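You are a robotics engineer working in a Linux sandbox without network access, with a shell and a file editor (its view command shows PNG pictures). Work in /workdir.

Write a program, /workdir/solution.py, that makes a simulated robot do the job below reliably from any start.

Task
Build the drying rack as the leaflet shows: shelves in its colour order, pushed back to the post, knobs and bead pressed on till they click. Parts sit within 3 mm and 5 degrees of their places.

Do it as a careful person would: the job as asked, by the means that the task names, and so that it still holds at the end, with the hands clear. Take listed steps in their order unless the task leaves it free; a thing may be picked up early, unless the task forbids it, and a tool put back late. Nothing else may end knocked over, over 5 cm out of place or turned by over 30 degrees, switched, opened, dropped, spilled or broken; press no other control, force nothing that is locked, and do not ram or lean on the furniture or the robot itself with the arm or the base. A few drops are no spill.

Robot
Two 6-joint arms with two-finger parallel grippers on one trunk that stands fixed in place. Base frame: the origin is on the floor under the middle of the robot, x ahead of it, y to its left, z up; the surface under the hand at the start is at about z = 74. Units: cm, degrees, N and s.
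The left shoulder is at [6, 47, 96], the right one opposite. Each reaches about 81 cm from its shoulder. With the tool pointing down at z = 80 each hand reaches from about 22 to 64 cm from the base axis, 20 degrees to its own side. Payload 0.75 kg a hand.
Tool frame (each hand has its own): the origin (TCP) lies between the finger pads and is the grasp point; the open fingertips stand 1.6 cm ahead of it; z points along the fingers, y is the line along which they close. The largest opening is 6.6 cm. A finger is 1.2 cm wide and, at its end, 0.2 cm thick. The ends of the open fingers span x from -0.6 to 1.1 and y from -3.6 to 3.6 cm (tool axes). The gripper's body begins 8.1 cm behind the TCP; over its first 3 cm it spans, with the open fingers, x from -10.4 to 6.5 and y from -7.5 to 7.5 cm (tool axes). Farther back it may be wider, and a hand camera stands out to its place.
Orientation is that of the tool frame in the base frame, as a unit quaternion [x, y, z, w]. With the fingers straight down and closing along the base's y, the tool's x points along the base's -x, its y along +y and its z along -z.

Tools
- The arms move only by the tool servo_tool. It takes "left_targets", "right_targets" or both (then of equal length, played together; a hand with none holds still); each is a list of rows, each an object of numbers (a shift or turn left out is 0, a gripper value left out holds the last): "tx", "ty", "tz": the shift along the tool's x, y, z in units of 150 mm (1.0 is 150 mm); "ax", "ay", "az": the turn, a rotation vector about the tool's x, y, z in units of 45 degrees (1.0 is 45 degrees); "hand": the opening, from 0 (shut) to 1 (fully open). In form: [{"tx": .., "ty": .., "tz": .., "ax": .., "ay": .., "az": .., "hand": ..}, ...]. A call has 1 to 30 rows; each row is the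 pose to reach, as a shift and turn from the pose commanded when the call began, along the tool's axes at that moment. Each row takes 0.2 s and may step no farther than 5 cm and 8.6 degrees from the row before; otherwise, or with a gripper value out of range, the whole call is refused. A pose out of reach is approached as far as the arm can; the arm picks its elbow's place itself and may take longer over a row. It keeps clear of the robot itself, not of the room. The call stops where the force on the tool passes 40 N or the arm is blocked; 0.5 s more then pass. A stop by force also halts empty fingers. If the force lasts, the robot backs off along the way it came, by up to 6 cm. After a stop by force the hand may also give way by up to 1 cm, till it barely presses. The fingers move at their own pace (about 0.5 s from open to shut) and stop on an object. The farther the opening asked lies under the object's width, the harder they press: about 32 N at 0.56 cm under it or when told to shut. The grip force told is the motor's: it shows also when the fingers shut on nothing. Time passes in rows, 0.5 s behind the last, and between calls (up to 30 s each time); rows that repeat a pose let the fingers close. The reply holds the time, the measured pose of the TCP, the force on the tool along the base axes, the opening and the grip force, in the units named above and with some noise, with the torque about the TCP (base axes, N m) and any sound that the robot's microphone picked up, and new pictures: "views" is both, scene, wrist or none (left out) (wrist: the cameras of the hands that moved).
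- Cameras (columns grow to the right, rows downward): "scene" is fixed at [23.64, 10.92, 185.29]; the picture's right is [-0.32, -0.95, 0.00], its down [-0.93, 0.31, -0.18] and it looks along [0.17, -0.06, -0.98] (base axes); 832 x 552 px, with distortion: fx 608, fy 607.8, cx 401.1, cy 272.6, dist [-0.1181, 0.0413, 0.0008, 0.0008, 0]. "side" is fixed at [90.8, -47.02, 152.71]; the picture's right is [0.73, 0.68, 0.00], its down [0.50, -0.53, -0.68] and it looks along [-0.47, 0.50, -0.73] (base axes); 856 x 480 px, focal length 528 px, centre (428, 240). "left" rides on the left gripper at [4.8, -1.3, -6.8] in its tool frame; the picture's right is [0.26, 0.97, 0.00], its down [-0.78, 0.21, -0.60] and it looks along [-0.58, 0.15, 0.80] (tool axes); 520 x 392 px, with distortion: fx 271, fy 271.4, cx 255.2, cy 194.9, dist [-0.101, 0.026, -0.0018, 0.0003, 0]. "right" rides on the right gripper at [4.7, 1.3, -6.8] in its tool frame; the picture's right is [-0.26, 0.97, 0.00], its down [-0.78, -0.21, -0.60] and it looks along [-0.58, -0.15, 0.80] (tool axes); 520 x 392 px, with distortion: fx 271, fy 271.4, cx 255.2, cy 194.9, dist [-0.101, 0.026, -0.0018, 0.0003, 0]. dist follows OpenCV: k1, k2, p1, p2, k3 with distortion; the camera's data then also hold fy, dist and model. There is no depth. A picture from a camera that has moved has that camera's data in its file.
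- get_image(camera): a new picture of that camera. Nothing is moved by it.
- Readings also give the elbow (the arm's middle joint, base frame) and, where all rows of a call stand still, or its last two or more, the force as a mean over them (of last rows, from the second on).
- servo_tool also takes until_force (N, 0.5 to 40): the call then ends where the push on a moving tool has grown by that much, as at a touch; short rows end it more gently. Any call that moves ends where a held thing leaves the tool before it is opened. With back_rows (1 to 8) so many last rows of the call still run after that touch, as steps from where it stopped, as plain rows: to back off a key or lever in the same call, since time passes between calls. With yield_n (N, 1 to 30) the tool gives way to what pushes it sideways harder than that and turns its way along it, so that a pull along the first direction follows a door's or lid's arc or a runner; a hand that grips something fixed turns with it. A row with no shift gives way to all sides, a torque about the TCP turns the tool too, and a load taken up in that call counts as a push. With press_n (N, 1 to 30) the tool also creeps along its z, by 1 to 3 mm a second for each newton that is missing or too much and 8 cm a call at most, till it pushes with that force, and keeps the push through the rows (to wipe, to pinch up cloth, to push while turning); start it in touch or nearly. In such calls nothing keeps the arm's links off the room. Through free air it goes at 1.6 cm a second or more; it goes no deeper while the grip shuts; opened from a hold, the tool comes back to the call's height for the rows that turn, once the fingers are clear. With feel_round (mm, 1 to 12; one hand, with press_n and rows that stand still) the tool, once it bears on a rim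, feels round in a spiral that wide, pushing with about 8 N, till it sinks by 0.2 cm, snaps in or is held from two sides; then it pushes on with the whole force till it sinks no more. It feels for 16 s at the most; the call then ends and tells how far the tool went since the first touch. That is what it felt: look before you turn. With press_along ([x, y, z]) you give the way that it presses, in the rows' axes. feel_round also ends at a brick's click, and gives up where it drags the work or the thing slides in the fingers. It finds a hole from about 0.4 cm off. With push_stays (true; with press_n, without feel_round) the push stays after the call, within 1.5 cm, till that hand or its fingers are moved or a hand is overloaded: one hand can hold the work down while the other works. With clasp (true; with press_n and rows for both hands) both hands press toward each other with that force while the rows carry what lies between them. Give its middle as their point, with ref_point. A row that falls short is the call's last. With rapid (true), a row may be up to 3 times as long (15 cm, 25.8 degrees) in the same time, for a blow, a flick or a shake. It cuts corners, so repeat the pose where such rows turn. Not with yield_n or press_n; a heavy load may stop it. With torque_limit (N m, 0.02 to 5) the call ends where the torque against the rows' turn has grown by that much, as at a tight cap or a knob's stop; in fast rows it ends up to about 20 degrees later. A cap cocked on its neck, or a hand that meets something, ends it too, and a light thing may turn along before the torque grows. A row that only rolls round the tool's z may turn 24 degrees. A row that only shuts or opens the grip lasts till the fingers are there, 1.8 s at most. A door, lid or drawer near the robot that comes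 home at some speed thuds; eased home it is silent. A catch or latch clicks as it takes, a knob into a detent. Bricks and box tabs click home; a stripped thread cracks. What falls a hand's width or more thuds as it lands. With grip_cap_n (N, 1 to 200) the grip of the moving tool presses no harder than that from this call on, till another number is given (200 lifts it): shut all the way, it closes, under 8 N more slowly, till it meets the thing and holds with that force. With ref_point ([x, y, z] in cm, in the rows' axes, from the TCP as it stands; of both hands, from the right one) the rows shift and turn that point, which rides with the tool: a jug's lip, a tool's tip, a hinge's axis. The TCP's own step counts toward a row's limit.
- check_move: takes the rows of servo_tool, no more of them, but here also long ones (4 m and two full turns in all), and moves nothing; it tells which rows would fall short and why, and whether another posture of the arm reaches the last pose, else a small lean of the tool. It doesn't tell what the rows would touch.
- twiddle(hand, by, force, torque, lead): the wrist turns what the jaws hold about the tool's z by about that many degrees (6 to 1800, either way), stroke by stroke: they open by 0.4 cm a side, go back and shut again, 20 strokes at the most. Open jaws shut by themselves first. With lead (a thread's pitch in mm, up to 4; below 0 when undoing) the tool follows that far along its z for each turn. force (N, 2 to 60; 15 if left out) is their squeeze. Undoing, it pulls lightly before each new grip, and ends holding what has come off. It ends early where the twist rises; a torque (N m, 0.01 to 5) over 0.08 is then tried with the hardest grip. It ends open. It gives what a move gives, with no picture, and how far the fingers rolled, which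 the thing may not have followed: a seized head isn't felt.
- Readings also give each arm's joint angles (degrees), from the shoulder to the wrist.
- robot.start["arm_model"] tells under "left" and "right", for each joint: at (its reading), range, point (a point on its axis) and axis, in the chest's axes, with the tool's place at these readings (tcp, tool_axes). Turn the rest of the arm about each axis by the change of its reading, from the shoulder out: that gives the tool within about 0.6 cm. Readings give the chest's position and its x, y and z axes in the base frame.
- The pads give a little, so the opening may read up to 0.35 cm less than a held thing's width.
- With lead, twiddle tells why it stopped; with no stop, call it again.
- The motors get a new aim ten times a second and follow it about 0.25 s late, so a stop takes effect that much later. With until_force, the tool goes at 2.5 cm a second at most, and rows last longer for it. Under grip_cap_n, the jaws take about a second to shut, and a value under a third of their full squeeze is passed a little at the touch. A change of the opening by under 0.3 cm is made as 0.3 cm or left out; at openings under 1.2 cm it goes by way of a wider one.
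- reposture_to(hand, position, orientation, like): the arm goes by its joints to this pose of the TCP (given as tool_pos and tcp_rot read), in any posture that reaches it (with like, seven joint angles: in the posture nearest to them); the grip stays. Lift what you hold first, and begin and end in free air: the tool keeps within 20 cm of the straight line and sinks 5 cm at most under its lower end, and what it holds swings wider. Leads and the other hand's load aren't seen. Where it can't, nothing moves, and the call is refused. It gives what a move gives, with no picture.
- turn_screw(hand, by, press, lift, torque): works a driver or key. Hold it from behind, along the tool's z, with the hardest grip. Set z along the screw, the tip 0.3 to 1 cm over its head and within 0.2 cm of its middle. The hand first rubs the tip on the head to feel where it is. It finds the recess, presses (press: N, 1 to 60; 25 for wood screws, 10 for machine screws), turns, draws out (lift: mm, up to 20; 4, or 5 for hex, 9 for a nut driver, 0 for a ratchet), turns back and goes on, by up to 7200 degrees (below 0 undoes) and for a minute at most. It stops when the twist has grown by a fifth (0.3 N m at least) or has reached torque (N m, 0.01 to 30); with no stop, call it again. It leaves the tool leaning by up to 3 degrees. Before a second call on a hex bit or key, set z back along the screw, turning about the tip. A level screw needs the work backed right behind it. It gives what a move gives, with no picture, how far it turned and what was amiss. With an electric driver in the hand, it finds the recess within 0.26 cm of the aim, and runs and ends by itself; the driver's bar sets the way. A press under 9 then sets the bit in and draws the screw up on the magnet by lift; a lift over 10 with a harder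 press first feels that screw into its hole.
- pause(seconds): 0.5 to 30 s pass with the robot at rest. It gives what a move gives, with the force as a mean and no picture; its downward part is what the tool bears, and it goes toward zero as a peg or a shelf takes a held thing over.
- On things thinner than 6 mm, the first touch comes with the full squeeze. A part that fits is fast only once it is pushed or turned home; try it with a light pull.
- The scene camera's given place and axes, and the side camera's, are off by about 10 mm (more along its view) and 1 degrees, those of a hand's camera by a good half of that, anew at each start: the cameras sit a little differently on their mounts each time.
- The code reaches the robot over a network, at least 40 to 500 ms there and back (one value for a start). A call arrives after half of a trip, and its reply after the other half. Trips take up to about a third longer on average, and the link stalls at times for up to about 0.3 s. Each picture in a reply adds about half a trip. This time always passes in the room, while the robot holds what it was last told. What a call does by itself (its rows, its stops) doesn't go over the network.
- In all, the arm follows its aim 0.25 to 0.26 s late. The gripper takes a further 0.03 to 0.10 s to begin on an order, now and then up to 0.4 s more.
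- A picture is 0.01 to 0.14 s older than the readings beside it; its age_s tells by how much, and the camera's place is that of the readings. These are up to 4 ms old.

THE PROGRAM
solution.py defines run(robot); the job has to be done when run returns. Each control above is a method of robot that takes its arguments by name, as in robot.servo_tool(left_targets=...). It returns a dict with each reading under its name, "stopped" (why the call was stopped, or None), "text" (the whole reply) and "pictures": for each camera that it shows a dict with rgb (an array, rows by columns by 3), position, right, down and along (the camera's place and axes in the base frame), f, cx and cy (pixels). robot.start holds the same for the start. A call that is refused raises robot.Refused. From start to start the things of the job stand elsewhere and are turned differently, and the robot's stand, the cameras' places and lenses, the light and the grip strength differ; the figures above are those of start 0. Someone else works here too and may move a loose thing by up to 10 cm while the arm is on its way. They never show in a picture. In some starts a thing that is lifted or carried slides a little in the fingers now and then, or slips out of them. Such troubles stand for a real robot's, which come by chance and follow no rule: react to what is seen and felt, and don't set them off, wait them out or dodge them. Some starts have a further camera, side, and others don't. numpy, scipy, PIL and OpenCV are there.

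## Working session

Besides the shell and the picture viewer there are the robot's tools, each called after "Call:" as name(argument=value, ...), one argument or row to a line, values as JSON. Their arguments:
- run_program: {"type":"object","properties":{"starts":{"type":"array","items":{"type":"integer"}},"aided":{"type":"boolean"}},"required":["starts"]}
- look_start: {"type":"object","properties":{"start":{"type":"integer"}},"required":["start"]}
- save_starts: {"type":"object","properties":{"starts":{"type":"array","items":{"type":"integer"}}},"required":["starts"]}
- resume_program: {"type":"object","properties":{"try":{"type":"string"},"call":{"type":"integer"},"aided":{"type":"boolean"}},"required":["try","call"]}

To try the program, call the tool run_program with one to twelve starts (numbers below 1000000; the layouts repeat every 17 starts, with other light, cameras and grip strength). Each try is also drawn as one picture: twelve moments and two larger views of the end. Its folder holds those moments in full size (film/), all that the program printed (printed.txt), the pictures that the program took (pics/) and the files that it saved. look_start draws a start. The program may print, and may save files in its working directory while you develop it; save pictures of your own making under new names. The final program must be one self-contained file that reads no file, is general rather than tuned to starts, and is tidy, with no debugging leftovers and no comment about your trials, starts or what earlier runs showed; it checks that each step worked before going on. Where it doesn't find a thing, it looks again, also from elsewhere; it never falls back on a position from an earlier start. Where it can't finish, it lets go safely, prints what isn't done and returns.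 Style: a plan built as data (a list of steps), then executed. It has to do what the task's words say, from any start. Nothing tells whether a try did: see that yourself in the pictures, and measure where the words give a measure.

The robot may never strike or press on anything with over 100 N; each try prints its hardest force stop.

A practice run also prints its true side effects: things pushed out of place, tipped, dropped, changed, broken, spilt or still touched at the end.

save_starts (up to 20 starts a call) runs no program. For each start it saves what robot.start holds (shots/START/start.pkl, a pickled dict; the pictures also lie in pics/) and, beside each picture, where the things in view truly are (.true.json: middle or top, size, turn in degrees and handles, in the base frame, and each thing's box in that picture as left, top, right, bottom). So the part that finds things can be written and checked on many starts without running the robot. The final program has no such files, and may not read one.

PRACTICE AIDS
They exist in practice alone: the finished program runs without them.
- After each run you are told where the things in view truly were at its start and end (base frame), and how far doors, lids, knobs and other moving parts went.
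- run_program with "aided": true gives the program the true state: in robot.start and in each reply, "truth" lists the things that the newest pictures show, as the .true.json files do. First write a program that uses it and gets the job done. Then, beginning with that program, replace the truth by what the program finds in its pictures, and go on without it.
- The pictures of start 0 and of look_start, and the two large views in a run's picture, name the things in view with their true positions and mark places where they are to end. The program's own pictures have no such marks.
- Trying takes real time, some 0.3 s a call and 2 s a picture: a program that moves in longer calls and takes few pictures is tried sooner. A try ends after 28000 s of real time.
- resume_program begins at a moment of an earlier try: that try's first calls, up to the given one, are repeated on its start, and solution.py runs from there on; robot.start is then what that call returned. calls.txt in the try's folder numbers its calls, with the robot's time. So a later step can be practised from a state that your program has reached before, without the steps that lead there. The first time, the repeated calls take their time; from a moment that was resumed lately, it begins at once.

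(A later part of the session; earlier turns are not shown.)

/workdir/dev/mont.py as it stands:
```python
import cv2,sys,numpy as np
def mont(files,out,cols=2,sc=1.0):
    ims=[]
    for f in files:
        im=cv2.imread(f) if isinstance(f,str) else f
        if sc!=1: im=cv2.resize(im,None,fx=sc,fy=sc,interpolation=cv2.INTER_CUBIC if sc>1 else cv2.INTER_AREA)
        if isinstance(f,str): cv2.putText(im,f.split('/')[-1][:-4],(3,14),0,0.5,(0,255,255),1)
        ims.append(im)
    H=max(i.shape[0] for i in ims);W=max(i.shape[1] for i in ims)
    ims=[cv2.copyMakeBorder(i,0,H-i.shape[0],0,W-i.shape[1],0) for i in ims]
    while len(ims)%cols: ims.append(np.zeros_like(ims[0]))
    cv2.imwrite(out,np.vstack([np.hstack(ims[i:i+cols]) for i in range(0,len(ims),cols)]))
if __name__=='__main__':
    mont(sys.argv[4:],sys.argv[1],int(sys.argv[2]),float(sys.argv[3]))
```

```bash
cd /workdir; cat src/l_seek.py src/e_parts.py
```

```text
# ------------------------------------------------------- looking for things

LOOKOUTS = [(x, y * side, TABLE) for y in (14, 44) for x in (40, 60) for side in SIDE.values()]
GUESSED = spread((0.4, 0.4, 0.6), (3, 3, 2.5))
LIES = [np.eye(3)] + [about(2, yaw * DEG) @ about(0, tilt * DEG) for tilt, step in ((22, 60), (90, 15))
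                      for yaw in range(0, 360 if tilt < 90 else 180, step)]


class Seeker(Hands):
    """Finds things: at the start, and when they have been moved or have fallen."""

    def __init__(self, robot):
        super().__init__(robot)
        self.overhead = [camera for camera in ("scene", "side") if camera in robot.start["pictures"]]
        self.decoys, self.lost, self.unexamined = [], set(), set()

    def free_hands(self, point):
        """The hands that hold nothing, the nearest to a point first."""
        return sorted((hand for hand in SIDE if not self.held(hand)), key=lambda hand: norm(point - shoulder(hand)))

    def stand_aside(self):
        for hand in self.free_hands(np.zeros(3)):
            self.rest(hand, ASIDE)

    def approach(self, points, far, way=None):
        """Bring some hand's camera to where it sees the points, and tell which."""
        for hand in self.free_hands(np.reshape(points, (-1, 3)).mean(0)):
            self.make_way(hand, [pose(np.reshape(points, (-1, 3)).mean(0) + EZ * far / 2, UPSIDE_DOWN[:3, :3])])
            if self.watch(hand, points, far, way):
                return hand
        return None

    def pictures(self, *places):
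        """Pictures to search: from above with the arms aside, then from the hands, over some places and all about."""
        for camera in self.overhead * 2:
            self.stand_aside()
            yield camera, self.eyes.picture(camera)
        for place in (*places, *LOOKOUTS):
            hand = self.approach(np.array(place), 28, -EZ)
            if hand:
                yield hand, self.eyes.picture(hand)

    def guesses(self, camera, view, name):
        """Where a picture may show a thing that lies about: how likely each pose is, and the pose."""
        eye, kind = self.belief.pose(camera + " camera"), KINDS[name]
        if name == "leaflet":
            return [(1.0, sweep_leaflet(view, eye))]
        if name in BOARDS:
            found = sweep_outline(view, eye, name, np.eye(4), (FACING - 0.5, FACING + 0.5), 6)
            return [(score, moved(T, EZ * TABLE)) for score, T in found if T[1, 3] * SIDE[name.split()[0]] > 0]
        if is_small(name):
            found = sweep_colour(view, eye, name, 8)
        else:
            flip = shift(*kind.shape.centre) @ turn(EX if name == "rod" else EZ, np.pi) @ shift(*-kind.shape.centre)
            found = [(score, T @ other) for rest in kind.rests for score, T in sweep_outline(view, eye, name, rest, (0, 2 * np.pi), 4)
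                     for other in ([np.eye(4), flip] if name in ("base", "rod") else [np.eye(4)])]
            if name in HOLDERS:
                found.append((0.4, moved(self.belief.pose(HOLDERS[name][0]) @ HOLDERS[name][1], -EZ * (TABLE + BOARD))))
        others = Boxes.join(self.boxes(n) for n in self.things() if n not in BOARDS and not self.belief.rides(n, name)
                            and (not is_small(name) or n == "leaflet" or n.split()[0] == name.split()[0]))
        kept = []
        for score, T in found:
            place = apply(T, kind.shape.centre) * [1, 1, 0]
            place[2] = self.ground(place)
            if not others.hides(eye[:3, 3], place[None], 0.3 * is_small(name))[0]:
                score -= 0.5 * sum(norm((place - decoy)[:2]) < 2.0 for other, decoy in self.decoys if other == name)
                kept.append((score - 0.5 * self.clutter.hides(eye[:3, 3], place[None], 2.0)[0], moved(T, EZ * place[2])))
        return kept

    def spot(self, camera, view, name, least=0.15):
        """Search a picture for a thing, and take it into the belief if it is there."""
        belief, eye = self.belief, camera + " camera"
        found, back, known = self.guesses(camera, view, name), inv(belief.pose(eye)), name in belief.local
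        if not is_small(name):
            axes, (shape, screens) = twice(back[:3, :3]), self.eyes.model(camera, name)
            cov = axes @ GUESSED @ axes.T * (6 if name == "leaflet" else 1)
            found += [(0.4, belief.pose(name))] if known else []
            fits = [(score, fit_shape(view, shape, back @ T, cov, screens)) for score, T in found]
            found = [(score * 0.5 + match.support - 0.65, belief.pose(eye) @ match.pose) for score, match in fits
                     if match is not None and match.support > SURE and len(match.points) > 30 and score > 0.15]
        score, T = max(found, key=lambda item: item[0], default=(-np.inf, None))
        trace("spot", camera, name, sorted([round(float(s), 2) for s, _ in found])[::-1][:3], T)
        if score < least * is_small(name):
            return False
        belief.put(name, back @ T, spread(0.5, 1) if is_small(name) else spread(1.0, 2), eye)
        belief.attach(name, None)
        if name in ("base", "leaflet", *BOARDS):
            level = flat(*T[:2, 3], TABLE + KINDS[name].rests[0][2, 3], yaw_of(T))
            belief.assume(None, name, level, FLAT * (25 if name == "leaflet" else 1))
        elif "shelf" in name and T[2, 3] < TABLE + 2:
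            under = self.ground(apply(T, KINDS[name].shape.corners))
            level = flat(*T[:2, 3], under.max(), yaw_of(T))
            belief.assume(None, name, level, spread((50, 50, 0.08), (1, 1, 500)) * (36 if known else 9 if np.ptp(under) else 1))
        if is_small(name):
            self.unexamined.add(name)
        else:
            self.eyes.see(camera, view, name)
        return True

    def find(self, name):
        """Look for a thing until it is found, first where it last was."""
        last = [apply(self.belief.pose(name), KINDS[name].shape.centre)[:2].tolist() + [TABLE]] if name in self.belief.local else []
        for camera, view in self.pictures(*last):
            if self.spot(camera, view, name) and (self.examine(name) if is_small(name) else not last or self.confirm(name)):
                return
        raise Trouble("the %s cannot be found" % name)

    def locate(self, name):
        """Make sure of how a thing lies, if it has not been seen yet or only from afar."""
        if name not in self.belief.local or (name in self.unexamined and not self.examine(name)):
            self.find(name)

    def confirm(self, name):
        """Look at a thing from near by; False if it is not there."""
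        T, shape = self.belief.pose(name), KINDS[name].shape
        hand = name not in ("leaflet", *BOARDS) and self.approach(apply(T, shape.corners[::len(shape.corners) // 6]), 24)
        if hand and self.eyes.verdicts(hand, name)[name] is False:
            self.decoys.append((name, apply(T, shape.centre)))
            return False
        return True

    def survey(self):
        """See where everything is. Knobs that are hidden now are looked for when their turn comes."""
        belief = self.belief
        self.stand_aside()
        view = self.eyes.picture("scene")
        hidden = [name for name in (*BOARDS, "leaflet", "base", *[colour + " shelf" for colour in COLOURS])
                  if not self.spot("scene", view, name)]
        for name in hidden:
            self.find(name)
        for name, (board, T) in HOLDERS.items():
            belief.put(name, T, spread((0.15, 0.15, 0.05), (0.5, 0.5, 1.5)), board)
            belief.attach(name, None)
        for name in HOLDERS:
            if not is_small(name) and self.eyes.see("scene", view, name) is False:
                belief.loosen(name, SHIFTED)
        self.note_clutter(view)
        for colour in COLOURS:
            self.spot("scene", view, colour + " knob", 0.55)
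        self.fixed = [FURNITURE]
        for hand in SIDE:
            if self.watch(hand, apply(belief.pose("base"), KINDS["base"].shape.corners[::3]), 26):
                self.eyes.look(hand, "base", hand + " board")
            self.rest(hand)

    def review(self):
        """The loose things that a picture from above shows to be gone from their places."""
        self.stand_aside()
        view = self.eyes.picture("scene")
        return [name for name in self.things() if self.belief.parent[name] is None and name != "leaflet"
                and not is_small(name) and "panel" not in name and self.eyes.see("scene", view, name) is False]

    def note_clutter(self, view):
        """Mind what else lies on the table, beyond the boards."""
        eye = self.belief.pose("scene camera")
        places = clutter_in(view, eye)
        left, right = [self.belief.pose(board)[1, 3] for board in BOARDS]
        known = Boxes.join([self.boxes(name) for name in self.things()] + [self.arm(hand) for hand in SIDE])
        places = places[~known.hides(eye[:3, 3], places, 2.0) & (np.abs(places[:, 0] - 55) < 26)
                        & ((places[:, 1] > left + BOARD_HALF[0] + 2) | (places[:, 1] < right - BOARD_HALF[0] - 2))]
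        self.clutter = Boxes.of(*[(x - 2, x + 2, y - 2, y + 2, TABLE, TABLE + 9) for x, y, _ in places])

    def read_leaflet(self):
        """The colours of the shelves from the lowest up."""
        for camera in (*self.overhead, *SIDE):
            if camera in SIDE:
                T = self.belief.pose("leaflet") @ LEANING
                self.rest(OTHER[camera])
                self.watch(camera, apply(T, ICONS), 32, -T[:3, 2])
            view = self.eyes.picture(camera)
            if self.eyes.see(camera, view, "leaflet"):
                order = colour_order(view, self.belief.pose("leaflet", camera + " camera"))
                if order:
                    return order
        raise Trouble("the leaflet cannot be read")

    def close_up(self, name, way):
        """Look at a small round part from near by: for each way that it may lie, how well that fits, and the fit."""
        belief, middle = self.belief, self.belief.pose(name)[:3, 3]
        hand = self.approach(middle + np.array([(0, 0, 0.9), (1, 0, 0), (-1, 0, 0), (0, 1, 0), (0, -1, 0)]), 16, way)
        if not hand:
            return None
        view, eye = self.eyes.picture(hand), hand + " camera"
        self.eyes.see(hand, view, min(BOARDS, key=lambda board: norm(belief.pose(board)[:3, 3] - middle)))
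        spots = [T[:3, 3] + EZ * TABLE for score, T in sweep_colour(view, belief.pose(eye), name, 4) if score > 0.2]
        middle = min(spots, key=lambda spot: norm(spot - middle), default=None)
        if middle is None or norm(middle - belief.pose(name)[:3, 3]) > 5:
            return None
        back, screens = inv(belief.pose(eye)), self.eyes.screens(hand, [name])
        sight = middle + EZ * 0.4 - belief.pose(eye)[:3, 3]
        middle = middle + EZ * 0.4 + sight / sight[2] * (self.ground(middle) - TABLE - 0.3)
        fits = [fit_shape(view, KINDS[name].shape, back @ pose(middle, R), spread(0.3, 5), screens, 2) for R in LIES]
        scores = np.array([(m.support - 0.004 * m.cost + overlap(view, name, m.pose)) / 2 if m else 0 for m in fits])
        trace("note", "fits %s" % scores)
        return (hand, view, scores, fits) if scores.max() > 0.62 else None

    def examine(self, name):
        """See how a small round part lies and at which end its hole is; False if it is not there."""
        belief, looks, way = self.belief, [], -EZ
        axes = np.array(LIES)[:, :, 2]
        for attempt in range(4):
            look = self.close_up(name, way)
            if not look and not looks:
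                self.decoys.append((name, belief.pose(name)[:3, 3]))
                return False
            looks += [look] if look else []
            scores = np.sum([scores for _, _, scores, _ in looks], axis=0) + 0.04 * (axes[:, 2] > 0.99)
            best = scores.argmax()
            slants = [unit(inv(fits[best].pose)[:3, 3])[2] if fits[best] else 0 for *_, fits in looks]
            clearest = np.abs(slants).argmax()
            _, view, _, fits = looks[clearest]
            flip = UPSIDE_DOWN if hole_shows(view, name, fits[best].pose) == (slants[clearest] > 0) else np.eye(4)
            if look and look[3][best]:
                hand, view, _, fits = look
                belief.put(name, fits[best].pose @ flip, spread(0.4, 5), hand + " camera")
                belief.attach(name, None)
                self.settle(name)
                self.eyes.see(hand, view, name)
            lead = scores[best] - scores[np.abs(axes @ axes[best]) < 0.75].max()
            trace("note", "lie %d lead %.2f slant %.2f" % (best, lead, slants[clearest]))
            if abs(slants[clearest]) > 0.55 and lead > 0.05:
                break
            outward = unit((belief.pose(name)[:3, 3] - shoulder(looks[0][0])) * [1, 1, 0])
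            level = axes[best] * np.sign(axes[best] @ outward) if axes[best][2] < 0.5 else outward
            way = 3 * unit(level * (-1) ** attempt - 0.8 * EZ)
        self.unexamined.discard(name)
        self.clutter = self.clutter[np.linalg.norm(self.clutter.centres[:, :2] - belief.pose(name)[:2, 3], axis=1) > 4.5]
        return True

    def settle(self, name):
        """Take it that a small round part lies on the table or a board, unless it is seen well above them."""
        T = self.belief.pose(name)
        upright = abs(T[2, 2]) > 0.7
        rest = self.ground(T[:3, 3]) + KINDS[name].shape.corners[:, 2 if upright else 0].max()
        if T[2, 3] < rest + 1.3:
            level = frame(np.r_[T[:2, 3], rest], EZ * np.sign(T[2, 2]) if upright else T[:3, 2] * [1, 1, 0], T[:3, 1] + 1e-6)
            tilted = gap(T, level)[1] > 12 * DEG
            self.belief.assume(None, name, level, spread((50, 50, 0.3), (8, 8, 500)) if tilted else spread((50, 50, 0.15), (2, 2, 500)))
# ------------------------------------------------------------------ the kit
# The rack's frame is that of its base: x to the right, y to the back, z up from the base's top.

TABLE = 74.0
BOARD, BOARD_HALF = 0.6, (15.0, 16.5)
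BASE = (8.8, 7.6, 2.0)
SLOT_X, SLOT_Y, POST_Y = 6.1, -0.8, 5.63
TENON, PANEL_TOP, EAR_HOLE, EAR_TOP = 1.6, 15.0, 18.2, 19.9
PLATE = 0.43
RAILS = [1.28 + 3.5 * level for level in range(4)]
POST = (0.595, 15.0)
POST_DEPTH = 1.8
ROD_HEAD, ROD_LENGTH, ROD_TIP = 1.7, 14.7, 1.0
SHELF_HALF, SHELF_HIGH, TONGUE_END, PEG_Y, PEG_TOP = 5.75, 0.82, -10.32, -8.84, 1.77
KNOB = (1.05, 0.9)
BEAD = (1.1, 1.0)


@dataclass
class Grip:
    """The tool's pose in a thing's frame, the width between the fingers, and how much it is disliked."""
    tool: np.ndarray
    width: float
    cost: float


@dataclass
class Kind:
    """What is known of a sort of thing: turns are the ways in which it is like itself, rests those in which it can lie."""
    shape: Shape
    boxes: Boxes
    grips: list = ()
    turns: list = (np.eye(4),)
    rests: list = (np.eye(4),)


def grips(point, across, way, width, tilts, cost=0.0, flips=(1, -1)):
    """Pinches whose fingertips reach a point along a way, tilted about the line between them."""
    found = []
    for tilt in tilts:
        tip = np.array(point, float) - np.multiply(way, 0.49 * abs(math.sin(tilt * DEG)))
        for flip in flips:
            tool = frame(tip, rot(np.multiply(across, tilt * DEG)) @ way, np.multiply(across, flip))
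            found.append(Grip(tool @ shift(-0.38, 0, -TIP), width, cost + (tilt / 45) ** 2))
    return found


SPINS = [turn(EZ, a * DEG) for a in range(0, 360, 15)]
LYING = turn(EX, 90 * DEG)
UPSIDE_DOWN = turn(EX, np.pi)
LEANING = shift(z=1.0) @ turn(EX, 58.6 * DEG)


def base_kind():
    x, y, high = BASE
    a, b, front, back = SLOT_X - 0.483, SLOT_X + 0.483, SLOT_Y - 3.04, SLOT_Y + 3.04
    spans = [(-x, x, -y, front, -high, 0), (-x, x, back, y, -high, 0), (-a, a, front, back, -high, 0),
             (b, x, front, back, -high, 0), (-x, -b, front, back, -high, 0)]
    shape = Shape([box(*s) for s in spans], rims=[((0, POST_Y, 0), EZ, 0.615)])
    walls = [g for side in (-1, 1)
             for g in grips((side * (b + x) / 2, SLOT_Y, -0.85), EX, -EZ, x - b, range(-45, 46, 15))]
    return Kind(shape, Boxes.of((-x, x, -y, y, -high, 0)), walls, rests=[shift(z=high)])


def panel_kind(inward):
    """A side panel whose rails lie toward +x (inward 1) or -x."""
    t, face = PLATE, inward * (PLATE + 0.8)
    ear = Solid([(a * (t - c), b * (1.6 - c), z) for a in (-1, 1) for b in (-1, 1)
                 for c, z in ((0, PANEL_TOP), (0, EAR_TOP - 0.2), (0.18, EAR_TOP))])
    rails = [Solid([(x, y, top - down) for x in (inward * t, face)
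                    for y, down in ((-5.5, 0.7), (-5.5, 0.3), (-4.85, 0), (5.5, 0), (5.5, 0.7))]) for top in RAILS]
    plate, tenon = (-t, t, -5.5, 5.5, 0, PANEL_TOP), (-t, t, -2.98, 2.98, -TENON, 0)
    foot = Solid([(a * (t - c), b * (2.98 - c), z) for a in (-1, 1) for b in (-1, 1)
                  for c, z in ((0, 0), (0, 0.2 - TENON), (0.18, -TENON))])
    shape = Shape([box(*plate), foot, ear] + rails, rims=[((x, 0, EAR_HOLE), EX, 0.58) for x in (-t, t)])
    boxes = Boxes.of(plate, tenon, (-t, t, -1.6, 1.6, PANEL_TOP, EAR_TOP),
                     *[(inward * t, face, -5.5, 5.5, top - 0.7, top) for top in RAILS])
    pinches = grips((0, 0, EAR_HOLE - 1.9), EX, -EZ, 2 * t, range(-50, 51, 10))
    for grip in pinches:
        foot_in_view = -0.1 < grip.tool[2, 0] < 0.4
        grip.cost += 0.0 if foot_in_view else 0.8
    return Kind(shape, boxes, pinches, rests=[shift(z=t) @ turn(EY, -inward * 90 * DEG)])


def post_kind():
    r, length = POST
    pinches = [g for deep, cost in ((2.4, 0.0), (1.2, 0.5))
               for g in grips((0, 0, length - deep), EX, -EZ, 2 * r, range(0, 57, 8), cost)]
    return Kind(Shape([drum(r, 0, length, bevel=0.1)]), Boxes.of((-r, r, -r, r, 0, length)), pinches, SPINS,
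                [shift(z=r) @ LYING])


def yoke_kind():
    a, b, h = SLOT_X - 0.5, SLOT_X + 0.5, PLATE
    spans = [(-8, 8, -2.6, -1.64, -h, h), (-8, 8, 1.64, 2.6, -h, h), (-a, a, -1.64, 1.64, -h, h),
             (b, 8, -1.64, 1.64, -h, h), (-8, -b, -1.64, 1.64, -h, h)]
    pinches = [g for x in (0, 4) for deep, cost in ((0.25, 0.0), (-0.14, 0.8))
               for g in grips((x, 0, -h - deep), EY, -EZ, 5.2, range(-40, 41, 10), cost + 0.2 * x)]
    return Kind(Shape([box(*s) for s in spans]), Boxes.of((-8, 8, -2.6, 2.6, -h, h)), pinches,
                [np.eye(4), turn(EZ, np.pi), UPSIDE_DOWN, turn(EY, np.pi)], [shift(z=h)])


def rod_kind():
    """The rod lies along z, with the underside of its head at the origin."""
    shape = Shape([drum(1.095, -ROD_HEAD, 0, bevel=0.2), drum(0.495, 0, ROD_LENGTH - ROD_TIP),
                   drum(0.376, ROD_LENGTH - ROD_TIP, ROD_LENGTH, bevel=0.1)])
    boxes = Boxes.of((-1, 1, -1, 1, -ROD_HEAD, 0), (-0.47, 0.47, -0.47, 0.47, 0, ROD_LENGTH))
    return Kind(shape, boxes, grips((0, -0.7, -0.85), EX, -EY, 2.11, range(-50, 11, 10), flips=(1,)), SPINS,
                [shift(z=1.1) @ turn(EX, 92.5 * DEG)])


def shelf_kind():
    w, l, h = 5.555, SHELF_HALF, SHELF_HIGH
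    inner = l - 0.94
    back = Solid([(a * (w - dx), l - dy, z) for a in (-1, 1) for z in (0, h)
                  for dx, dy in ((0, 0.94), (0, 0.475), (0.41, 0))])
    outline = [(1.69, -l)] + [(0.94 + 0.75 * math.cos(a), TONGUE_END + 0.75 - 0.75 * math.sin(a))
                              for a in np.arange(4) * np.pi / 6]
    solids = [box(-w, w, -l, -inner, 0, h), back, box(-w, 0.97 - w, -inner, inner, 0, h),
              box(w - 0.97, w, -inner, inner, 0, h), drum(0.39, h, PEG_TOP, 0, PEG_Y),
              Solid([(a * x, y, z) for x, y in outline for a in (-1, 1) for z in (0, h)])]
    solids += [box(k * 1.71 - 0.54, k * 1.71 + 0.54, -inner, inner, 0, 0.33) for k in range(-2, 3)]
    boxes = Boxes.of((-w, w, -l, l, 0, h), (-1.69, 1.69, TONGUE_END, -l, 0, h),
                     (-0.39, 0.39, PEG_Y - 0.39, PEG_Y + 0.39, h, PEG_TOP))
    pinches = [g for y, cost in ((-8.8, 0.0), (-7.5, 0.1))
               for g in grips((0, y, 0.12), EX, -EZ, 3.38, (-16, -8, 0, 4, 8, 12, 16, 24, 32), cost)]
    return Kind(Shape(solids), boxes, pinches)


def knob_kind():
    """The knob stands along z with its hole below."""
    r, h = KNOB
    pinches = (grips((0, 0, 0.4 - h), EX, -EZ, 2 * r, (0, 10, 20, 30, 40, 48))
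               + grips((0, 0, h - 0.4), EX, EZ, 2 * r, (40, 50)))
    return Kind(Shape([drum(r, -h, h, bevel=0.2)]), Boxes.of((-r, r, -r, r, -h, h)), pinches, SPINS,
                [shift(z=h), shift(z=r) @ LYING, shift(z=h) @ UPSIDE_DOWN])


def bead_kind():
    """The bead's hole opens toward -z."""
    r, h = BEAD
    return Kind(Shape([drum(r, -h, h, bevel=0.2)], rims=[((0, 0, -h), EZ, 0.5)]), Boxes.of((-r, r, -r, r, -h, h)),
                grips((0, -0.42, 0.1), EX, -EY, 2 * r, (-45, 0, 20, 30, 38, 45)), SPINS,
                [shift(z=r) @ LYING, shift(z=h), shift(z=h) @ UPSIDE_DOWN])


def board_kind(side):
    """A board that the kit is laid out on, with the holders of its parts."""
    (w, l), x = BOARD_HALF, -12.5 * side
    span = (-w, w, -l, l, 0, BOARD)
    holders = [(x - 1.6, x + 1.6, 5.2, 14.8, 0, 2.2)] + {
        1: [(10, 13, 5, 8, 0, 2.0), (-0.5, 0.5, 11.3, 14.9, 0, 2.0), (6.5, 7.5, 11.3, 14.9, 0, 2.0)],
        -1: [(-5.2, -4.2, 10.4, 15.2, 0, 1.5), (0.2, 1.2, 10.4, 15.2, 0, 1.5), (-12.4, -10.6, 4.8, 7.4, 0, 0.95)]}[side]
    return Kind(Shape([box(*span)]), Boxes.of(span, *holders))


def leaflet_kind():
    """The leaflet leans on its stand, with the middle of its lower edge over the origin."""
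    corners = apply(LEANING, [(-21, 0, 0), (21, 0, 0), (21, 29.7, 0), (-21, 29.7, 0)])
    shape = Shape([], lines=zip(corners, np.roll(corners, 1, 0)), blank=[Solid([*corners, *corners + EY * 0.2])])
    return Kind(shape, Boxes.join([Boxes.of((-21, 21, 0, 29.7, -3, 0), margin=1.0).at(LEANING), Boxes.of((-21, 21, 9, 20, 0, 16))]))


TINTS = {"blue": (-0.35, 0.44), "green": (-0.55, -0.5), "yellow": (0.2, -0.95), "red": (0.97, -0.08), "bead": (0.29, 0.56),
         "base": (0.28, -0.37), "rod": (0.28, -0.37), "post": (0.24, -0.35), "panel": (0.2, -0.33), "yoke": (0.03, -0.05),
         "board": (-0.03, -0.06), "table": (0.16, -0.29)}
COLOURS = ("blue", "green", "yellow", "red")
COLOURED = [colour + sort for colour in COLOURS for sort in (" shelf", " knob")]
BOARDS = ("left board", "right board")
HOLDERS = {"left panel": ("left board", shift(-12.5, 10, BOARD + TENON)), "post": ("left board", shift(11.5, 6.5, BOARD)),
           "rod": ("left board", frame((-3.32, 13.1, 2.1), EX, EZ)), "right panel": ("right board", shift(12.5, 10, BOARD + TENON)),
           "yoke": ("right board", shift(-2, 12.8, 2.03)), "bead": ("right board", frame((-11.5, 6.1, 1.7), EX, EZ))}
SOCKETS = {"left panel": TENON, "right panel": TENON, "post": 1.4}
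SHELF_KIND, KNOB_KIND = shelf_kind(), knob_kind()
KINDS = {"base": base_kind(), "left panel": panel_kind(1), "right panel": panel_kind(-1), "post": post_kind(),
         "yoke": yoke_kind(), "rod": rod_kind(), "bead": bead_kind(),
         "left board": board_kind(1), "right board": board_kind(-1), "leaflet": leaflet_kind(),
         **{c + " shelf": SHELF_KIND for c in COLOURS}, **{c + " knob": KNOB_KIND for c in COLOURS}}
```

```bash
cd /workdir; cat src/h_arms.py src/i_eyes.py; cat dev/lg.sh
```

```text
# ------------------------------------------------------------ moving the arms

STIFFNESS = np.array([130.0, 210.0, 220.0, 80.0, 120.0, 20.0]) * 100
PLAY = np.array([0.11, 1.05, 0.33, 0.12, 0.14, 0.14]) * DEG
JITTER = np.array([0.06, 0.08, 0.12, 0.11, 0.14, 0.14]) * DEG
LOCK = 1.4 * DEG
FINGERTIP = np.array([0.38, 0, TIP])


class Trouble(Exception):
    """A step did not go as it should; it may be tried again."""


class Lead:
    """How far one arm's command is ahead of its joints.

    Friction holds a joint until the command leads it by its play. Lead and play are learnt from each free move.
    """

    def __init__(self):
        self.now, self.play = np.zeros(6), PLAY.copy()
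        self.cov = np.zeros((6, 2, 2))
        self.cov[:, 1, 1] = (0.2 * PLAY) ** 2
        self.forget()

    def forget(self):
        self.now = np.zeros(6)
        self.cov[:, 0, 0], self.cov[:, 0, 1], self.cov[:, 1, 0] = (0.7 * DEG) ** 2, 0, 0

    def commands(self, q, targets, take_up):
        """The commands that take the joints through the targets, and the way each joint goes last."""
        lead, way, commands = np.clip(self.now, -1.4 * self.play, 1.4 * self.play), np.zeros(6), []
        if all(abs(target[1] - q[1]) < 0.012 * DEG for target in targets):
            lead[1] = np.clip(lead[1], -0.3 * DEG, 0.3 * DEG)
        for target in targets:
            moves = np.abs(target - q) > 0.012 * DEG
            way = np.where(moves, np.sign(target - q), way)
            before, lead = lead, np.where(moves, way * self.play, lead)
            if take_up and abs(lead[1] - before[1]) > 0.8 * DEG:
                commands.append(q + before + 0.85 * (lead - before))
            q = np.where(moves, target, q)
            commands.append(q + lead)
        return commands, way

    def learn(self, way, travel):
        self.cov[:, 0, 0] += (0.02 * DEG) ** 2 + (0.008 * norm(travel)) ** 2
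        self.cov[:, 1, 1] += (min(0.1 * norm(travel), 0.12) * PLAY) ** 2
        for j in np.flatnonzero(way):
            row = np.array([1.0, -way[j]])
            error = way[j] * self.play[j] - self.now[j]
            variance = row @ self.cov[j] @ row + JITTER[j] ** 2 * (1 + 20 * norm(travel))
            gain = self.cov[j] @ row / max(variance, error ** 2 / 6)
            change = gain * error
            self.cov[j] -= np.outer(gain, row @ self.cov[j])
            self.now[j] += change[0]
            self.play[j] = np.clip(self.play[j] + change[1], 0.5 * PLAY[j], 1.6 * PLAY[j])


class Arms:
    """Both arms, told where the tool is truly to be."""

    def __init__(self, robot, belief):
        self.robot, self.belief = robot, belief
        self.lead = {hand: Lead() for hand in SIDE}
        self.opening, self.clicks = {}, 0
        self.read(robot.start)

    def listen(self, reply):
        self.clicks += any(sound in str(reply.get("heard", "")) for sound in ("snap", "click"))

    def read(self, reply):
        self.reply = reply
        self.listen(reply)
        for hand in SIDE:
            self.read_tool(hand, tool_of(reply, hand), joints_of(reply, hand))
            self.opening[hand] = reply[hand + "_grip_width"]
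        return reply

    def read_tool(self, hand, T, rough):
        q = inverse(hand, T, rough)
        q = rough if q is None or np.abs(q - rough).max() > 1.5 * DEG else q
        if hand in self.belief.joints:
            self.lead[hand].now -= q - self.belief.joints[hand]
        self.belief.arm_moved(hand, q)

    def tool(self, hand):
        return self.belief.pose(hand)

    def posture(self, hand):
        q = inverse(hand, self.tool(hand), self.belief.joints[hand])
        return self.belief.joints[hand] if q is None else q

    def play(self, targets, openings=None, free=True, hold=1):
        """Take the joints of one or both arms through target readings in one call, then hold for some rows."""
        arguments, rapid, ways = {}, False, {}
        before = dict(self.belief.joints)
        for hand, path in targets.items():
            lead = self.lead[hand]
            commands, ways[hand] = lead.commands(before[hand], path, len(targets) == 1 and len(path) < 14)
            commands += commands[-1:] * hold
            poses = [forward(hand, q) for q in [before[hand] + lead.now] + commands]
            rapid |= any(cm > 4.9 or angle > 8.4 * DEG for cm, angle in map(gap, poses, poses[1:]))
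            steps = [inv(poses[0]) @ T for T in poses[1:]]
            rows = [dict(zip(("tx", "ty", "tz", "ax", "ay", "az"), map(float, np.r_[D[:3, 3] / 15, w / (45 * DEG)])))
                    for D, w in zip(steps, unwrapped_turns(steps))]
            if openings and openings.get(hand) is not None:
                rows[0]["hand"] = float(np.clip(openings[hand] / OPEN, 0, 1))
            arguments[hand + "_targets"] = rows
            lead.now = commands[-1] - before[hand]
        if rapid:
            arguments["rapid"] = True
        try:
            reply = self.read(self.robot.servo_tool(**arguments))
        except self.robot.Refused as refusal:
            for hand in targets:
                self.lead[hand].forget()
            raise Trouble("the move was refused: %s" % refusal) from refusal
        hindered = reply["stopped"] or next((reply[key] for key in reply if "out of reach" in key), None)
        for hand in targets:
            if hindered:
                self.lead[hand].forget()
            elif free:
                self.lead[hand].learn(ways[hand], np.abs(self.belief.joints[hand] - before[hand]))
        if hindered:
            raise Trouble("the move was hindered: %s" % hindered)
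        return reply

    def reading(self, hand, T, near):
        q = self.belief.reading_for(hand, T, near)
        if q is None or (q < JOINT_LOW).any() or (q > JOINT_HIGH).any():
            raise Trouble("out of the %s arm's reach" % hand)
        return q

    def readings(self, hand, poses, point=None, axis=None):
        """The joint readings for tool poses.

        If only a point of the tool has to be exact, or an axis through it, the tool rather leans
        a little than stir the stiff shoulder.
        """
        found = [self.belief.joints[hand]]
        for T in poses:
            found.append(self.reading(hand, T, found[-1]))
        turns = [found[0][1] - q[1] for q in found[1:]]
        if point is not None and np.abs(turns).max() < LOCK:
            weights = np.eye(6)
            weights[3:, 3:] = 4 * np.eye(3) if axis is None else 8 * np.eye(3) - 7 * np.outer(axis, axis)
            for q, T, back in zip(found[1:], poses, turns):
                J = weights @ lever(T[:3, :3] @ point) @ jacobian(hand, q)
                q += np.insert(np.linalg.lstsq(np.delete(J, 1, 1), -J[:, 1] * back, rcond=None)[0], 1, back)
        return found[1:]

    def follow(self, hand, postures, opening=None, pace=1.0):
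        """Go through postures by straight joint moves, easing into and out of each."""
        path = []
        for a, b in zip(postures, postures[1:]):
            poses = forward(hand, np.linspace(a, b, 7))
            cm, angle = 6 * np.max(list(map(gap, poses, poses[1:])), axis=0)
            count = int(max(cm / 5.0, angle / (11 * DEG), np.abs(b - a).max() / (12 * DEG)) / pace) + 2
            t = np.arange(1, count + 1) / count
            path += [a + (b - a) * k for k in t - 0.08 * np.sin(2 * np.pi * t)]
        path = [self.reading(hand, forward(hand, q), q) for q in path]
        self.run(hand, path, opening, hold=2)

    def run(self, hand, path, opening=None, free=True, hold=1):
        """Play target readings, in as many calls as they need."""
        parts = np.array_split(np.array(path), (len(path) - 1) // 27 + 1)
        for k, part in enumerate(parts):
            last = k == len(parts) - 1
            self.play({hand: list(part)}, {hand: opening}, free and last, hold * last)

    def line(self, hand, goal, step=2.0, opening=None, free=True, point=None):
        """Take the tool straight to a pose, so many cm a row."""
        start = self.tool(hand)
        cm, angle = gap(start, goal)
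        count = int(max(cm / step, angle / (6 * DEG))) + 1
        poses = [blend(start, goal, (k + 1) / count) for k in range(count)]
        self.run(hand, self.readings(hand, poses, point), opening, free)

    def miss(self, hand, goal, point):
        """How far a point that rides with the tool is from where it would be at the goal."""
        return apply(goal, point) - apply(self.tool(hand), point)

    def settle(self, hand, goal, point, way, within, tries=3):
        """Correct the tool in free air until a point that rides with it lies on a line along a way."""
        for _ in range(tries):
            miss = self.miss(hand, goal, point)
            if norm(miss - 0.75 * way * (way @ miss)) < within:
                break
            self.line(hand, moved(goal, way * min(0.1, max(0.0, -way @ miss))), point=point)

    @staticmethod
    def strained(hand, q, point, force):
        """How far the joints' aims have to lead for a point of the tool to press with a force."""
        arm = forward(hand, q)[:3, :3] @ np.asarray(point, float)
        return jacobian(hand, q).T @ np.r_[force, np.cross(arm, force)] / STIFFNESS

    def grip(self, hand, opening):
        """Open or shut the fingers, and tell where they have stopped."""
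        row = {"hand": float(np.clip(opening / OPEN, 0, 1))}
        self.read(self.robot.servo_tool(**{hand + "_targets": [row]}))
        return self.opening[hand]


def unwrapped_turns(steps):
    """Rotation vectors of the steps, each as near as may be to the one before."""
    last = np.zeros(3)
    for D in steps:
        w = rotvec(D[:3, :3])
        other = w * (1 - 2 * np.pi / max(norm(w), 1e-9))
        last = w if norm(w - last) <= norm(other - last) else other
        yield last
# ------------------------------------------------------------------- seeing

SURE, FAINT = 0.5, 0.38
SHIFTED = spread((0.7, 0.7, 0.15), (2, 2, 7))
SLIPPED = spread((0.9, 0.05, 1.1), (1.5, 8, 1.5))


class Eyes:
    """Fits the things' shapes to pictures and tells the belief."""

    def __init__(self, robot, belief, arms):
        self.robot, self.belief, self.arms = robot, belief, arms
        self.to_tool, self.details, self.joined, self.gains = {}, {}, {}, {}
        self.slack = {"base": spread((0.7, 0.7, 0.01), (0.05, 0.05, 7)),
                      **{board: spread((0.5, 0.5, 0.03), (0.1, 0.1, 2)) for board in BOARDS}}
        for camera, picture in robot.start["pictures"].items():
            if camera in SIDE:
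                self.to_tool[camera] = inv(camera_pose(picture)) @ tool_of(robot.start, camera)
                mount = find_mount(camera, [(View(picture), arms.opening[camera])])[0]
                belief.put(camera + " camera", mount, spread((0.03, 0.03, 0.06), 0.25), camera)
            else:
                T = camera_pose(picture)
                axes = twice(T[:3, :3])
                belief.put(camera + " camera", T, axes @ spread((1.0, 1.0, 1.8), 1.0) @ axes.T)

    def picture(self, camera):
        reply = self.robot.get_image(camera=camera)
        picture = reply["pictures"][camera]
        self.arms.listen(reply)
        if camera in SIDE:
            self.arms.read_tool(camera, camera_pose(picture) @ self.to_tool[camera], self.belief.joints[camera])
        return View(picture, self.gains.get(camera, 1.0))

    def balance(self, camera, view, board):
        """Learn a camera's colour cast from a grey board."""
        P = apply(self.belief.pose(board, camera + " camera"), [(x, y, BOARD) for x in range(-13, 14) for y in range(-14, 15)])
        rgb = sample(view.image, view.project(P)[None])[0][view.shows(P)]
        casts = tint(rgb) - TINTS["board"]
        casts = casts[(np.linalg.norm(casts, axis=1) < 0.3) & (rgb[:, 1] > 50)]
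        if len(casts) > 60:
            self.gains[camera] = view.gains * np.exp(-1.15 * np.insert(np.median(casts, 0), 1, 0))

    def screens(self, camera, members):
        """What may stand between a camera and some things."""
        belief, found = self.belief, []
        back = inv(belief.pose(camera + " camera"))
        for hand in SIDE:
            if hand == camera:
                found += finger_screens(belief.local[hand + " camera"], self.arms.opening[hand])
            else:
                found.append((arm_boxes(hand, self.arms.posture(hand), self.arms.opening[hand]), back, 0.1))
        return found + [(kind.shape, back @ belief.pose(other), -0.04) for other, kind in KINDS.items()
                        if other in belief.local and other not in (*members, *BOARDS)]

    def members(self, name):
        """The thing and the parts that are fast on it, with their poses on it."""
        return {name: np.eye(4), **self.joined.get(name, {})}

    def model(self, camera, name):
        """The edges of a thing with all that is joined to it, or of a detail, and what may hide them from a camera."""
        members, *within = self.details.get(name) or [self.members(name)]
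        return Group([(KINDS[other].shape, T) for other, T in members.items()], *within), self.screens(camera, members)

    def mind(self, detail, name, members, middle, reach, cm):
        """Make a frame of the edges within reach of a point of a thing; they may lie so many cm off their place."""
        self.details[detail] = members, middle, reach
        self.belief.put(detail, np.eye(4), spread(cm, 0.001), name)

    def in_fingers(self, name, cov):
        """The covariance of a held thing's pose that comes of its moving about the fingertips."""
        arm = lever(self.belief.local[name][:3, 3] - FINGERTIP)
        return arm @ cov @ arm.T

    def verdicts(self, camera, *names):
        """Take a picture, and tell for each thing what is seen of it."""
        view = self.picture(camera)
        return {name: self.see(camera, view, name) for name in names}

    def look(self, camera, *names):
        """Take a picture, and tell which of the things it shows where they are thought to be, or near there."""
        return {name for name, seen in self.verdicts(camera, *names).items() if seen}

    def see(self, camera, view, name):
        """True if the thing is found, False if it is missing, None if too little of it can be seen."""
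        belief, eye = self.belief, camera + " camera"
        prior, doubt = belief.pose(name, eye), belief.doubt(name, eye)
        axes = twice(belief.pose(belief.parent[name], eye)[:3, :3])
        held = belief.parent[name] in SIDE
        slack = self.in_fingers(name, SLIPPED) if held else self.slack.get(name, SHIFTED)
        (shape, screens), within = self.model(camera, name), name in self.details
        cov = doubt + spread(0.06, 0.2 if within else 0.5)
        match = fit_shape(view, shape, prior, cov, screens)
        if match is None:
            return None
        across = belief.holder(name) not in (None, camera)
        bold = not within and len(match.points) > 35 and not (across and is_small(name))
        if bold and match.support < SURE + (0 if across else 0.25 if held else 0.12):
            wide = doubt + axes @ slack @ axes.T
            other = fit_shape(view, shape, prior, wide, screens)
            if other is not None and other.support > match.support + (0.2 if across else 0.08) and len(other.points) > 30:
                match, cov = other, wide
        noise, back = self.noise(view, match), twice(match.pose[:3, :3].T)
        seen = belief.likeness(name, eye, back @ noise @ back.T)
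        damp = np.linalg.inv(np.eye(6) + match.information @ noise * 0.16)
        information, doubt = damp @ match.information, belief.doubt(seen, eye)
        pull = damp @ ((match.information + np.linalg.inv(cov)) @ offset(prior, match.pose)
                       - match.information @ offset(prior, belief.pose(seen, eye)))
        surprise = pull @ np.linalg.lstsq(information + information @ doubt @ information, pull, rcond=1e-9)[0]
        trace("see", camera, name, view, match, prior, surprise)
        if match.support < (FAINT if surprise < 25 else SURE + 0.15 * across if bold else np.inf):
            return None if surprise < 8 and match.support > 0.75 * FAINT else False
        if surprise > 25:
            belief.loosen(name, slack)
        belief.learn(eye, seen, information, pull)
        if name in BOARDS:
            self.balance(camera, view, name)
        return True

    @staticmethod
    def noise(view, match):
        """How far off a match may be because a picture shows edges a little beside the shape's."""
        middle = match.points.mean(0)
        far, sight = norm(middle), unit(middle)
        aside = match.points - np.outer(match.points @ sight, sight)
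        _, sizes, ways = np.linalg.svd(aside / np.sqrt(len(aside)), full_matrices=False)
        size = match.points.std(0).sum() * 0.8
        wide, thin = (0.012 + 0.25 * far / view.focal[0]) / np.clip([size, 1.8 * sizes[1]], 0.2, size)
        axes = lever(match.pose[:3, 3] - middle) @ twice(frame((0, 0, 0), sight, ways[0])[:3, :3])
        across = 0.008 + 0.0006 * far
        return axes @ spread((across, across, far * (thin + 0.001)), 0.08 + 0.6 * np.array([thin, thin, wide]) / DEG) @ axes.T


def trace(*what):
    pass
# usage: lg.sh run step-regex next-regex [grep -v pattern]
awk "/STEP $2/{f=1;next} /STEP /{f=0} f" /workdir/runs/$1/log.txt | grep -v "${3:- see }" | sed "s/ sd \[.*//; s/  */ /g; s/\[ /[/g; s/ \]/]/g; s/'//g; s/[()]//g; s/, / /g" | cut -c1-${W:-150}
```

```bash
cd /workdir; sed -n 275,299p src/m_rack.py; W=170 bash dev/lg.sh 041_start81 "make room" XXX | head -80
```

```text
        self.arms.line(hand, self.belief.pose("base") @ hold.grip.tool, 0.4, free=False)
        self.let_go(hold)
        self.belief.loosen("base", spread((0.3, 0.3, 0.1), (1, 1, 3)))
        self.belief.assume(None, "base", path[-1], FLAT)
        self.arms.grip(hand, OPEN)
        if not self.eyes.look(hand, "base"):
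            raise Missing("base")

    def push_base(self):
        """Push the base back to its last site, where there is room before it for the shelves."""
        for _ in range(4):
            base = self.belief.pose("base")
            way = unit(base[:3, 1] * [1, 1, 0])
            far = way @ (self.base_at(self.sites[1]) - base)[:3, 3]
            if far < 1.0:
                self.reserved = Boxes.of()
                return
            hand, _ = self.touch("base", BASE_FRONT, way, depth=far + 0.2, lean=STEEP)
            self.belief.local["base"] = moved(self.belief.local["base"], way * far)
            self.belief.loosen("base", spread((0.4, 0.4, 0.02), (0.1, 0.1, 2.5)))
            self.draw_back(hand, way)
            if not self.eyes.look(hand, "base"):
                raise Missing("base")
        raise Trouble("the base did not come to its site")
```

```bash
cd /workdir; ls runs/041_start81; ls runs/041_start81/film; grep -n "STEP\|site" runs/041_start81/log.txt | head -20
```

```text
calls.pkl
calls.txt
ck_000_survey.pkl
ck_009_leaflet.pkl
ck_010_base.pkl
ck_046_left_panel.pkl
ck_077_right_panel.pkl
ck_135_post.pkl
ck_174_push.pkl
ck_197_yoke.pkl
film
film.png
log.txt
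ov
pics
printed.txt
solution.py
00_0s.png
01_94s.png
02_155s.png
03_318s.png
04_499s.png
05_621s.png
06_721s.png
07_827s.png
08_910s.png
09_1057s.png
10_1064s.png
11_1207s.png
1:   0    0.0 STEP survey
31:   9   25.5 STEP leaflet
34:  10   25.5 STEP base
35:  10   25.5   note site cost 11.8 nearer 7 []
36:  10   25.5   note site [39.57 -0.97 -1.43]
49:  46  100.0 STEP left panel
50:  46  100.0   note site [39.57 -0.97 -1.43]
102:  77  142.5 STEP right panel
214: 135  230.6 STEP post
283: 174  287.3 STEP push
300: 197  326.2 STEP yoke
```

```bash
cd /workdir; sed -n 283,306p runs/041_start81/log.txt | cut -c1-200; sed -n 170,200p runs/041_start81/calls.txt | cut -c1-200; ls runs/041_start81/ov | sed -n 1,200p | awk -F_ '$1>=170 && $1<=200'; cat runs/041_start81/printed.txt | head
```

```text
 174  287.3 STEP push
 176  290.3   see right base sup 0.60 n 422 far 18 sur 2 [ 0.04 -0.01 -0.02  0.3   0.19  0.24]
 182  302.5   miss poke [ 1.75 -0.76  0.28]
 185  305.8   see right base sup 0.40 n 433 far 18 sur 41 [ 0.98 -1.01 -1.4   0.93  8.1  -5.25]
 185  305.8 TROUBLE the base is not where it was
 192  317.7   see scene base sup 0.43 n 704 far 109 sur 37 [-1.63  0.99 -0.22  0.19 -2.41 -8.21]
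 192  317.7   see scene yoke sup 0.76 n 164 far 120 sur 4 [-0.01 -0.01  0.    0.22  0.29 -0.03]
 192  317.7   see scene rod sup 0.56 n 75 far 124 sur 35 [-0.29 -0.12 -0.05 -0.01  0.03 -0.51]
 192  317.7   see scene left board sup 0.72 n 335 far 121 sur 32 [-0.08 -0.09 -0.2  -0.15 -0.61 -0.42]
 192  317.7   see scene right board sup 0.78 n 309 far 118 sur 1 [-0.07  0.04 -0.13  0.26  0.36  0.05]
 192  317.7   see scene blue shelf sup 0.83 n 522 far 119 sur 41 [-0.3  -0.24  0.08  0.03 -0.03 -0.54]
 192  317.7   see scene green shelf sup 0.80 n 536 far 122 sur 0 [ 0.07  0.03  0.2  -0.08 -0.75 -0.03]
 192  317.7   see scene yellow shelf sup 0.87 n 536 far 126 sur 12 [-0.26  0.    0.04 -0.05  0.07 -0.53]
 192  317.7   see scene red shelf sup 0.91 n 559 far 116 sur 0 [ 0.    0.01  0.05  0.07  0.17 -0.03]
 195  321.6   spot scene base [0.22, 0.18] [45.21  1.38 76.01] 
 195  321.6   see scene base sup 0.44 n 707 far 109 sur 4 [ 0.08  0.01 -0.03  0.21 -0.54  0.75]
 197  326.2   see right base sup 0.56 n 451 far 18 sur 25 [ 0.15  0.11 -0.03  0.11  0.89  1.15]
 197  326.2 STEP yoke
 197  326.2   note choice yoke right cost 1.8 grip 50 stops 2
 199  331.0   see right yoke sup 0.94 n 299 far 13 sur 1 [-0.1   0.02  0.12  0.09  0.06 -0.31]
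 204  337.1   miss take [-0.04 -0.07  0.04]
 205  338.6   note grip yoke 5.08 for 5.20, force 32.8
 207  340.5   see right yoke sup 0.90 n 287 far 10 sur 2 [-0.03 -0.06  0.04  0.15 -0.2  -0.48]
 209  341.7   see right yoke sup 0.91 n 287 far 10 sur 0 [-0.01 -0.01  0.02 -0.03 -0.1  -0.08]
170 284.1 s get_image
171 285.2 s servo_tool
172 287.3 s servo_tool
173 287.4 s get_image
174 287.7 s get_image
175 290.3 s servo_tool
176 290.4 s get_image
177 291.8 s servo_tool
178 293.0 s servo_tool
179 294.3 s servo_tool
180 295.3 s servo_tool
181 298.9 s servo_tool
182 302.5 s servo_tool
183 304.6 s servo_tool
184 305.8 s servo_tool
185 305.9 s get_image
186 307.1 s servo_tool
187 308.9 s servo_tool
188 310.0 s servo_tool
189 310.8 s servo_tool
190 314.5 s servo_tool
191 317.7 s servo_tool
192 317.9 s get_image
193 320.0 s servo_tool
194 321.6 s servo_tool
195 321.7 s get_image
196 326.2 s servo_tool
197 326.4 s get_image
198 331.0 s servo_tool
199 331.1 s get_image
200 332.3 s servo_tool
170_right.jpg
173_left.jpg
174_right.jpg
176_right.jpg
185_right.jpg
192_scene.jpg
195_scene.jpg
197_right.jpg
199_right.jpg
make room for the shelves: the base is not where it was
fit the yoke: the yoke does not go in
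fit the yoke: the base is not where it was
fit the yoke: the base is not where it was
fit the yoke: the base cannot be found
fit the yoke: the base cannot be found
fit the yoke: the base is not where it was
fit the yoke: the base cannot be found
fit the yoke: the base is not where it was
fit the yoke: the base cannot be found
```

```bash
cd /workdir; python dev/mont.py v/m.jpg 2 1.2 runs/041_start81/ov/{176_right,185_right,195_scene,197_right}.jpg; cat dev/t69.py; cat dev/rp.py
```

```text
from devrun import *
for run in sys.argv[1:]:
    out=[]
    for f in sorted(glob.glob(f'/workdir/runs/{run}/ck_*.pkl'),key=lambda f:int(os.path.basename(f).split('_')[1]))[3:11]:
        b=pickle.load(open(f,'rb')); B=b.belief.pose('base'); out.append('%s %.1f %.1f %.0f'%(os.path.basename(f)[7:12],*B[:2,3],yaw_of(B)/DEG+90))
    print(run,[(s*[1,1,57.3]+[0,0,90]).round(1).tolist() for s in b.sites],'; '.join(out))
"""Open-loop replay of a recorded run."""
from devrun import *
import devrun
class Replay:
    class Refused(Exception): pass
    def __init__(s,run,n):
        s.d='/workdir/runs/'+run; s.C={c[0]:c for c in pickle.load(open(s.d+'/calls.pkl','rb'))}; s.n=n
        pics=sorted((f for f in glob.glob(s.d+'/pics/*.png') if not os.path.basename(f).startswith('000')),key=lambda f:int(os.path.basename(f).split('_')[0]))
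        s.pics=dict(zip([k for k,c in s.C.items() if c[1]=='get_image'],pics))
        s.start=[c[3] for k,c in s.C.items() if k<=n and 'time' in c[3]][-1]
    def pic(s,n):
        p=json.load(open(s.pics[n][:-3]+'json')); p['rgb']=cv2.imread(s.pics[n])[...,::-1].copy(); return p
    def step(s,kind,**kw):
        s.n+=1; c=s.C[s.n]; assert c[1]==kind and (kind!='get_image' or kw==c[2]),('diverged',s.n,kind,c[1])
        return dict(c[3],pictures={kw['camera']:s.pic(s.n)} if kind=='get_image' else {})
    def get_image(s,**kw): return s.step('get_image',**kw)
    def servo_tool(s,**kw): return s.step('servo_tool',**kw)
def at(run,step,out='/tmp/rp'):
    f=glob.glob(f'/workdir/runs/{run}/ck_*_{step.replace(" ","_")}.pkl')[0]; n=int(os.path.basename(f).split('_')[1])
    os.makedirs(out,exist_ok=True); os.chdir(out); P=Replay(run,n); R=begin(P,n); b=pickle.load(open(f,'rb')); b.arms.robot=b.eyes.robot=R; b.arms.reply=P.start
    if not hasattr(b.eyes,'joined'):
        b.eyes.joined={}; b.eyes.gains={}
        for name in b.seats:
            if b.placed(name) and (name=='bead' or not b.is_level(name)): b.join(name)
    return b,P,R
def skip(b,P,R,n):
    """Feed the readings up to call n."""
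    while P.n<n:
        P.n+=1; R.n+=1
        if 'time' in P.C[P.n][3]: b.arms.read(P.C[P.n][3])
def view(b,P,R,n):
    skip(b,P,R,n-1); P.n=R.n=n-1; cam=P.C[n][2]['camera']; return cam,b.eyes.picture(cam)
```

View /workdir/v/m.jpg

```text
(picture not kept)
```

```bash
cd /workdir; fs=""; for r in runs/04[01]_*; do n=$(awk '/STEP push/{f=1;next} /STEP /{f=0} f' $r/log.txt | grep " see " | head -1 | awk '{print $1"_"$4}'); [ -n "$n" ] && fs="$fs $r/ov/$n.jpg"; echo $r $(awk '/STEP push/{f=1;next} /STEP /{f=0} f' $r/log.txt | grep "poke\|see .* base" | sed 's/  */ /g' | cut -d' ' -f4- | cut -c1-75| tr '\n' '|' | cut -c1-260); done; python dev/mont.py v/m.jpg 3 0.5 $fs
```

```text
runs/040_start67 see right base sup 0.55 n 479 far 18 sur 3 [-0.01 0.05 0.18 -0.27 0.04 -0.1|miss poke [ 0.68 -0.22 0.48]|see right base sup 0.54 n 447 far 18 sur 1 [-0.07 -0.12 -0.14 -0.32 0.21 -0|
runs/040_start74 see right base sup 0.63 n 426 far 18 sur 1 [-0.05 0.03 0.05 -0.23 -0.18 -0.|miss poke [ 0.86 -0.41 0.06]|see right base sup 0.59 n 409 far 18 sur 2 [-0.05 -0.28 -0.36 -0.17 -0.09 0|
runs/040_start75 see right base sup 0.64 n 422 far 18 sur 0 [-0.02 0.01 -0.02 0.03 0.05 -0.0|miss poke [ 0.85 -0.54 0.09]|see right base sup 0.61 n 379 far 19 sur 2 [-0.05 -0.29 -0.35 -0.11 -0.42 0|
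runs/040_start80 see right base sup 0.60 n 409 far 18 sur 0 [ 0.02 0.02 -0. -0.08 0.17 0.06]|miss poke [ 0.92 -0.6 0.04]|see right base sup 0.58 n 393 far 18 sur 4 [ 0.15 -0.39 -0.38 -0.33 -0.79 0|
runs/041_start76 see left base sup 0.60 n 456 far 17 sur 2 [ 0.05 0.01 0.14 0.07 -0.18 -0.05|miss poke [0.72 0.36 0.13]|see left base sup 0.57 n 467 far 17 sur 1 [ 0.1 -0.17 -0.23 -0.02 -0.06 -0.|
runs/041_start77 see right base sup 0.57 n 441 far 16 sur 2 [-0.05 0.06 0.09 0.07 0.11 0.19]|miss poke [ 1.42 -0.61 -0.14]|see right base sup 0.57 n 467 far 16 sur 7 [ 0.28 -0.6 -0.69 -0.27 -1.29 1.|
runs/041_start79 see left base sup 0.60 n 473 far 18 sur 2 [ 0.14 -0.03 0.13 -0.01 0.15 -0.1|miss poke [0.74 0.45 0.16]|see left base sup 0.59 n 439 far 18 sur 1 [ 0.13 -0.17 -0.17 -0.18 0.39 -0.|
runs/041_start81 see right base sup 0.60 n 422 far 18 sur 2 [ 0.04 -0.01 -0.02 0.3 0.19 0.24|miss poke [ 1.75 -0.76 0.28]|see right base sup 0.40 n 433 far 18 sur 41 [ 0.98 -1.01 -1.4 0.93 8.1 -5.2|see scene base sup 0.43 n 704 far 109 sur 37 [-1.63 0.99 -0.22 0.19 -2.41 -|see
runs/041_start82
runs/041_start83
runs/041_start85 see right base sup 0.56 n 471 far 17 sur 1 [-0.02 0.01 -0.05 0.24 -0.22 0.1|miss poke [ 1.45 -0.59 0.18]|see right base sup 0.51 n 472 far 17 sur 7 [ 0.23 -0.53 -0.82 0.16 1.76 -1.|
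runs/041_start86 see right base sup 0.58 n 488 far 17 sur 1 [-0.05 0. -0.06 0.06 0.16 0.08]|miss poke [ 0.89 -0.35 0.35]|see right base sup 0.56 n 468 far 16 sur 4 [-0.14 -0.19 -0.35 -0.09 0.04 0.|
```

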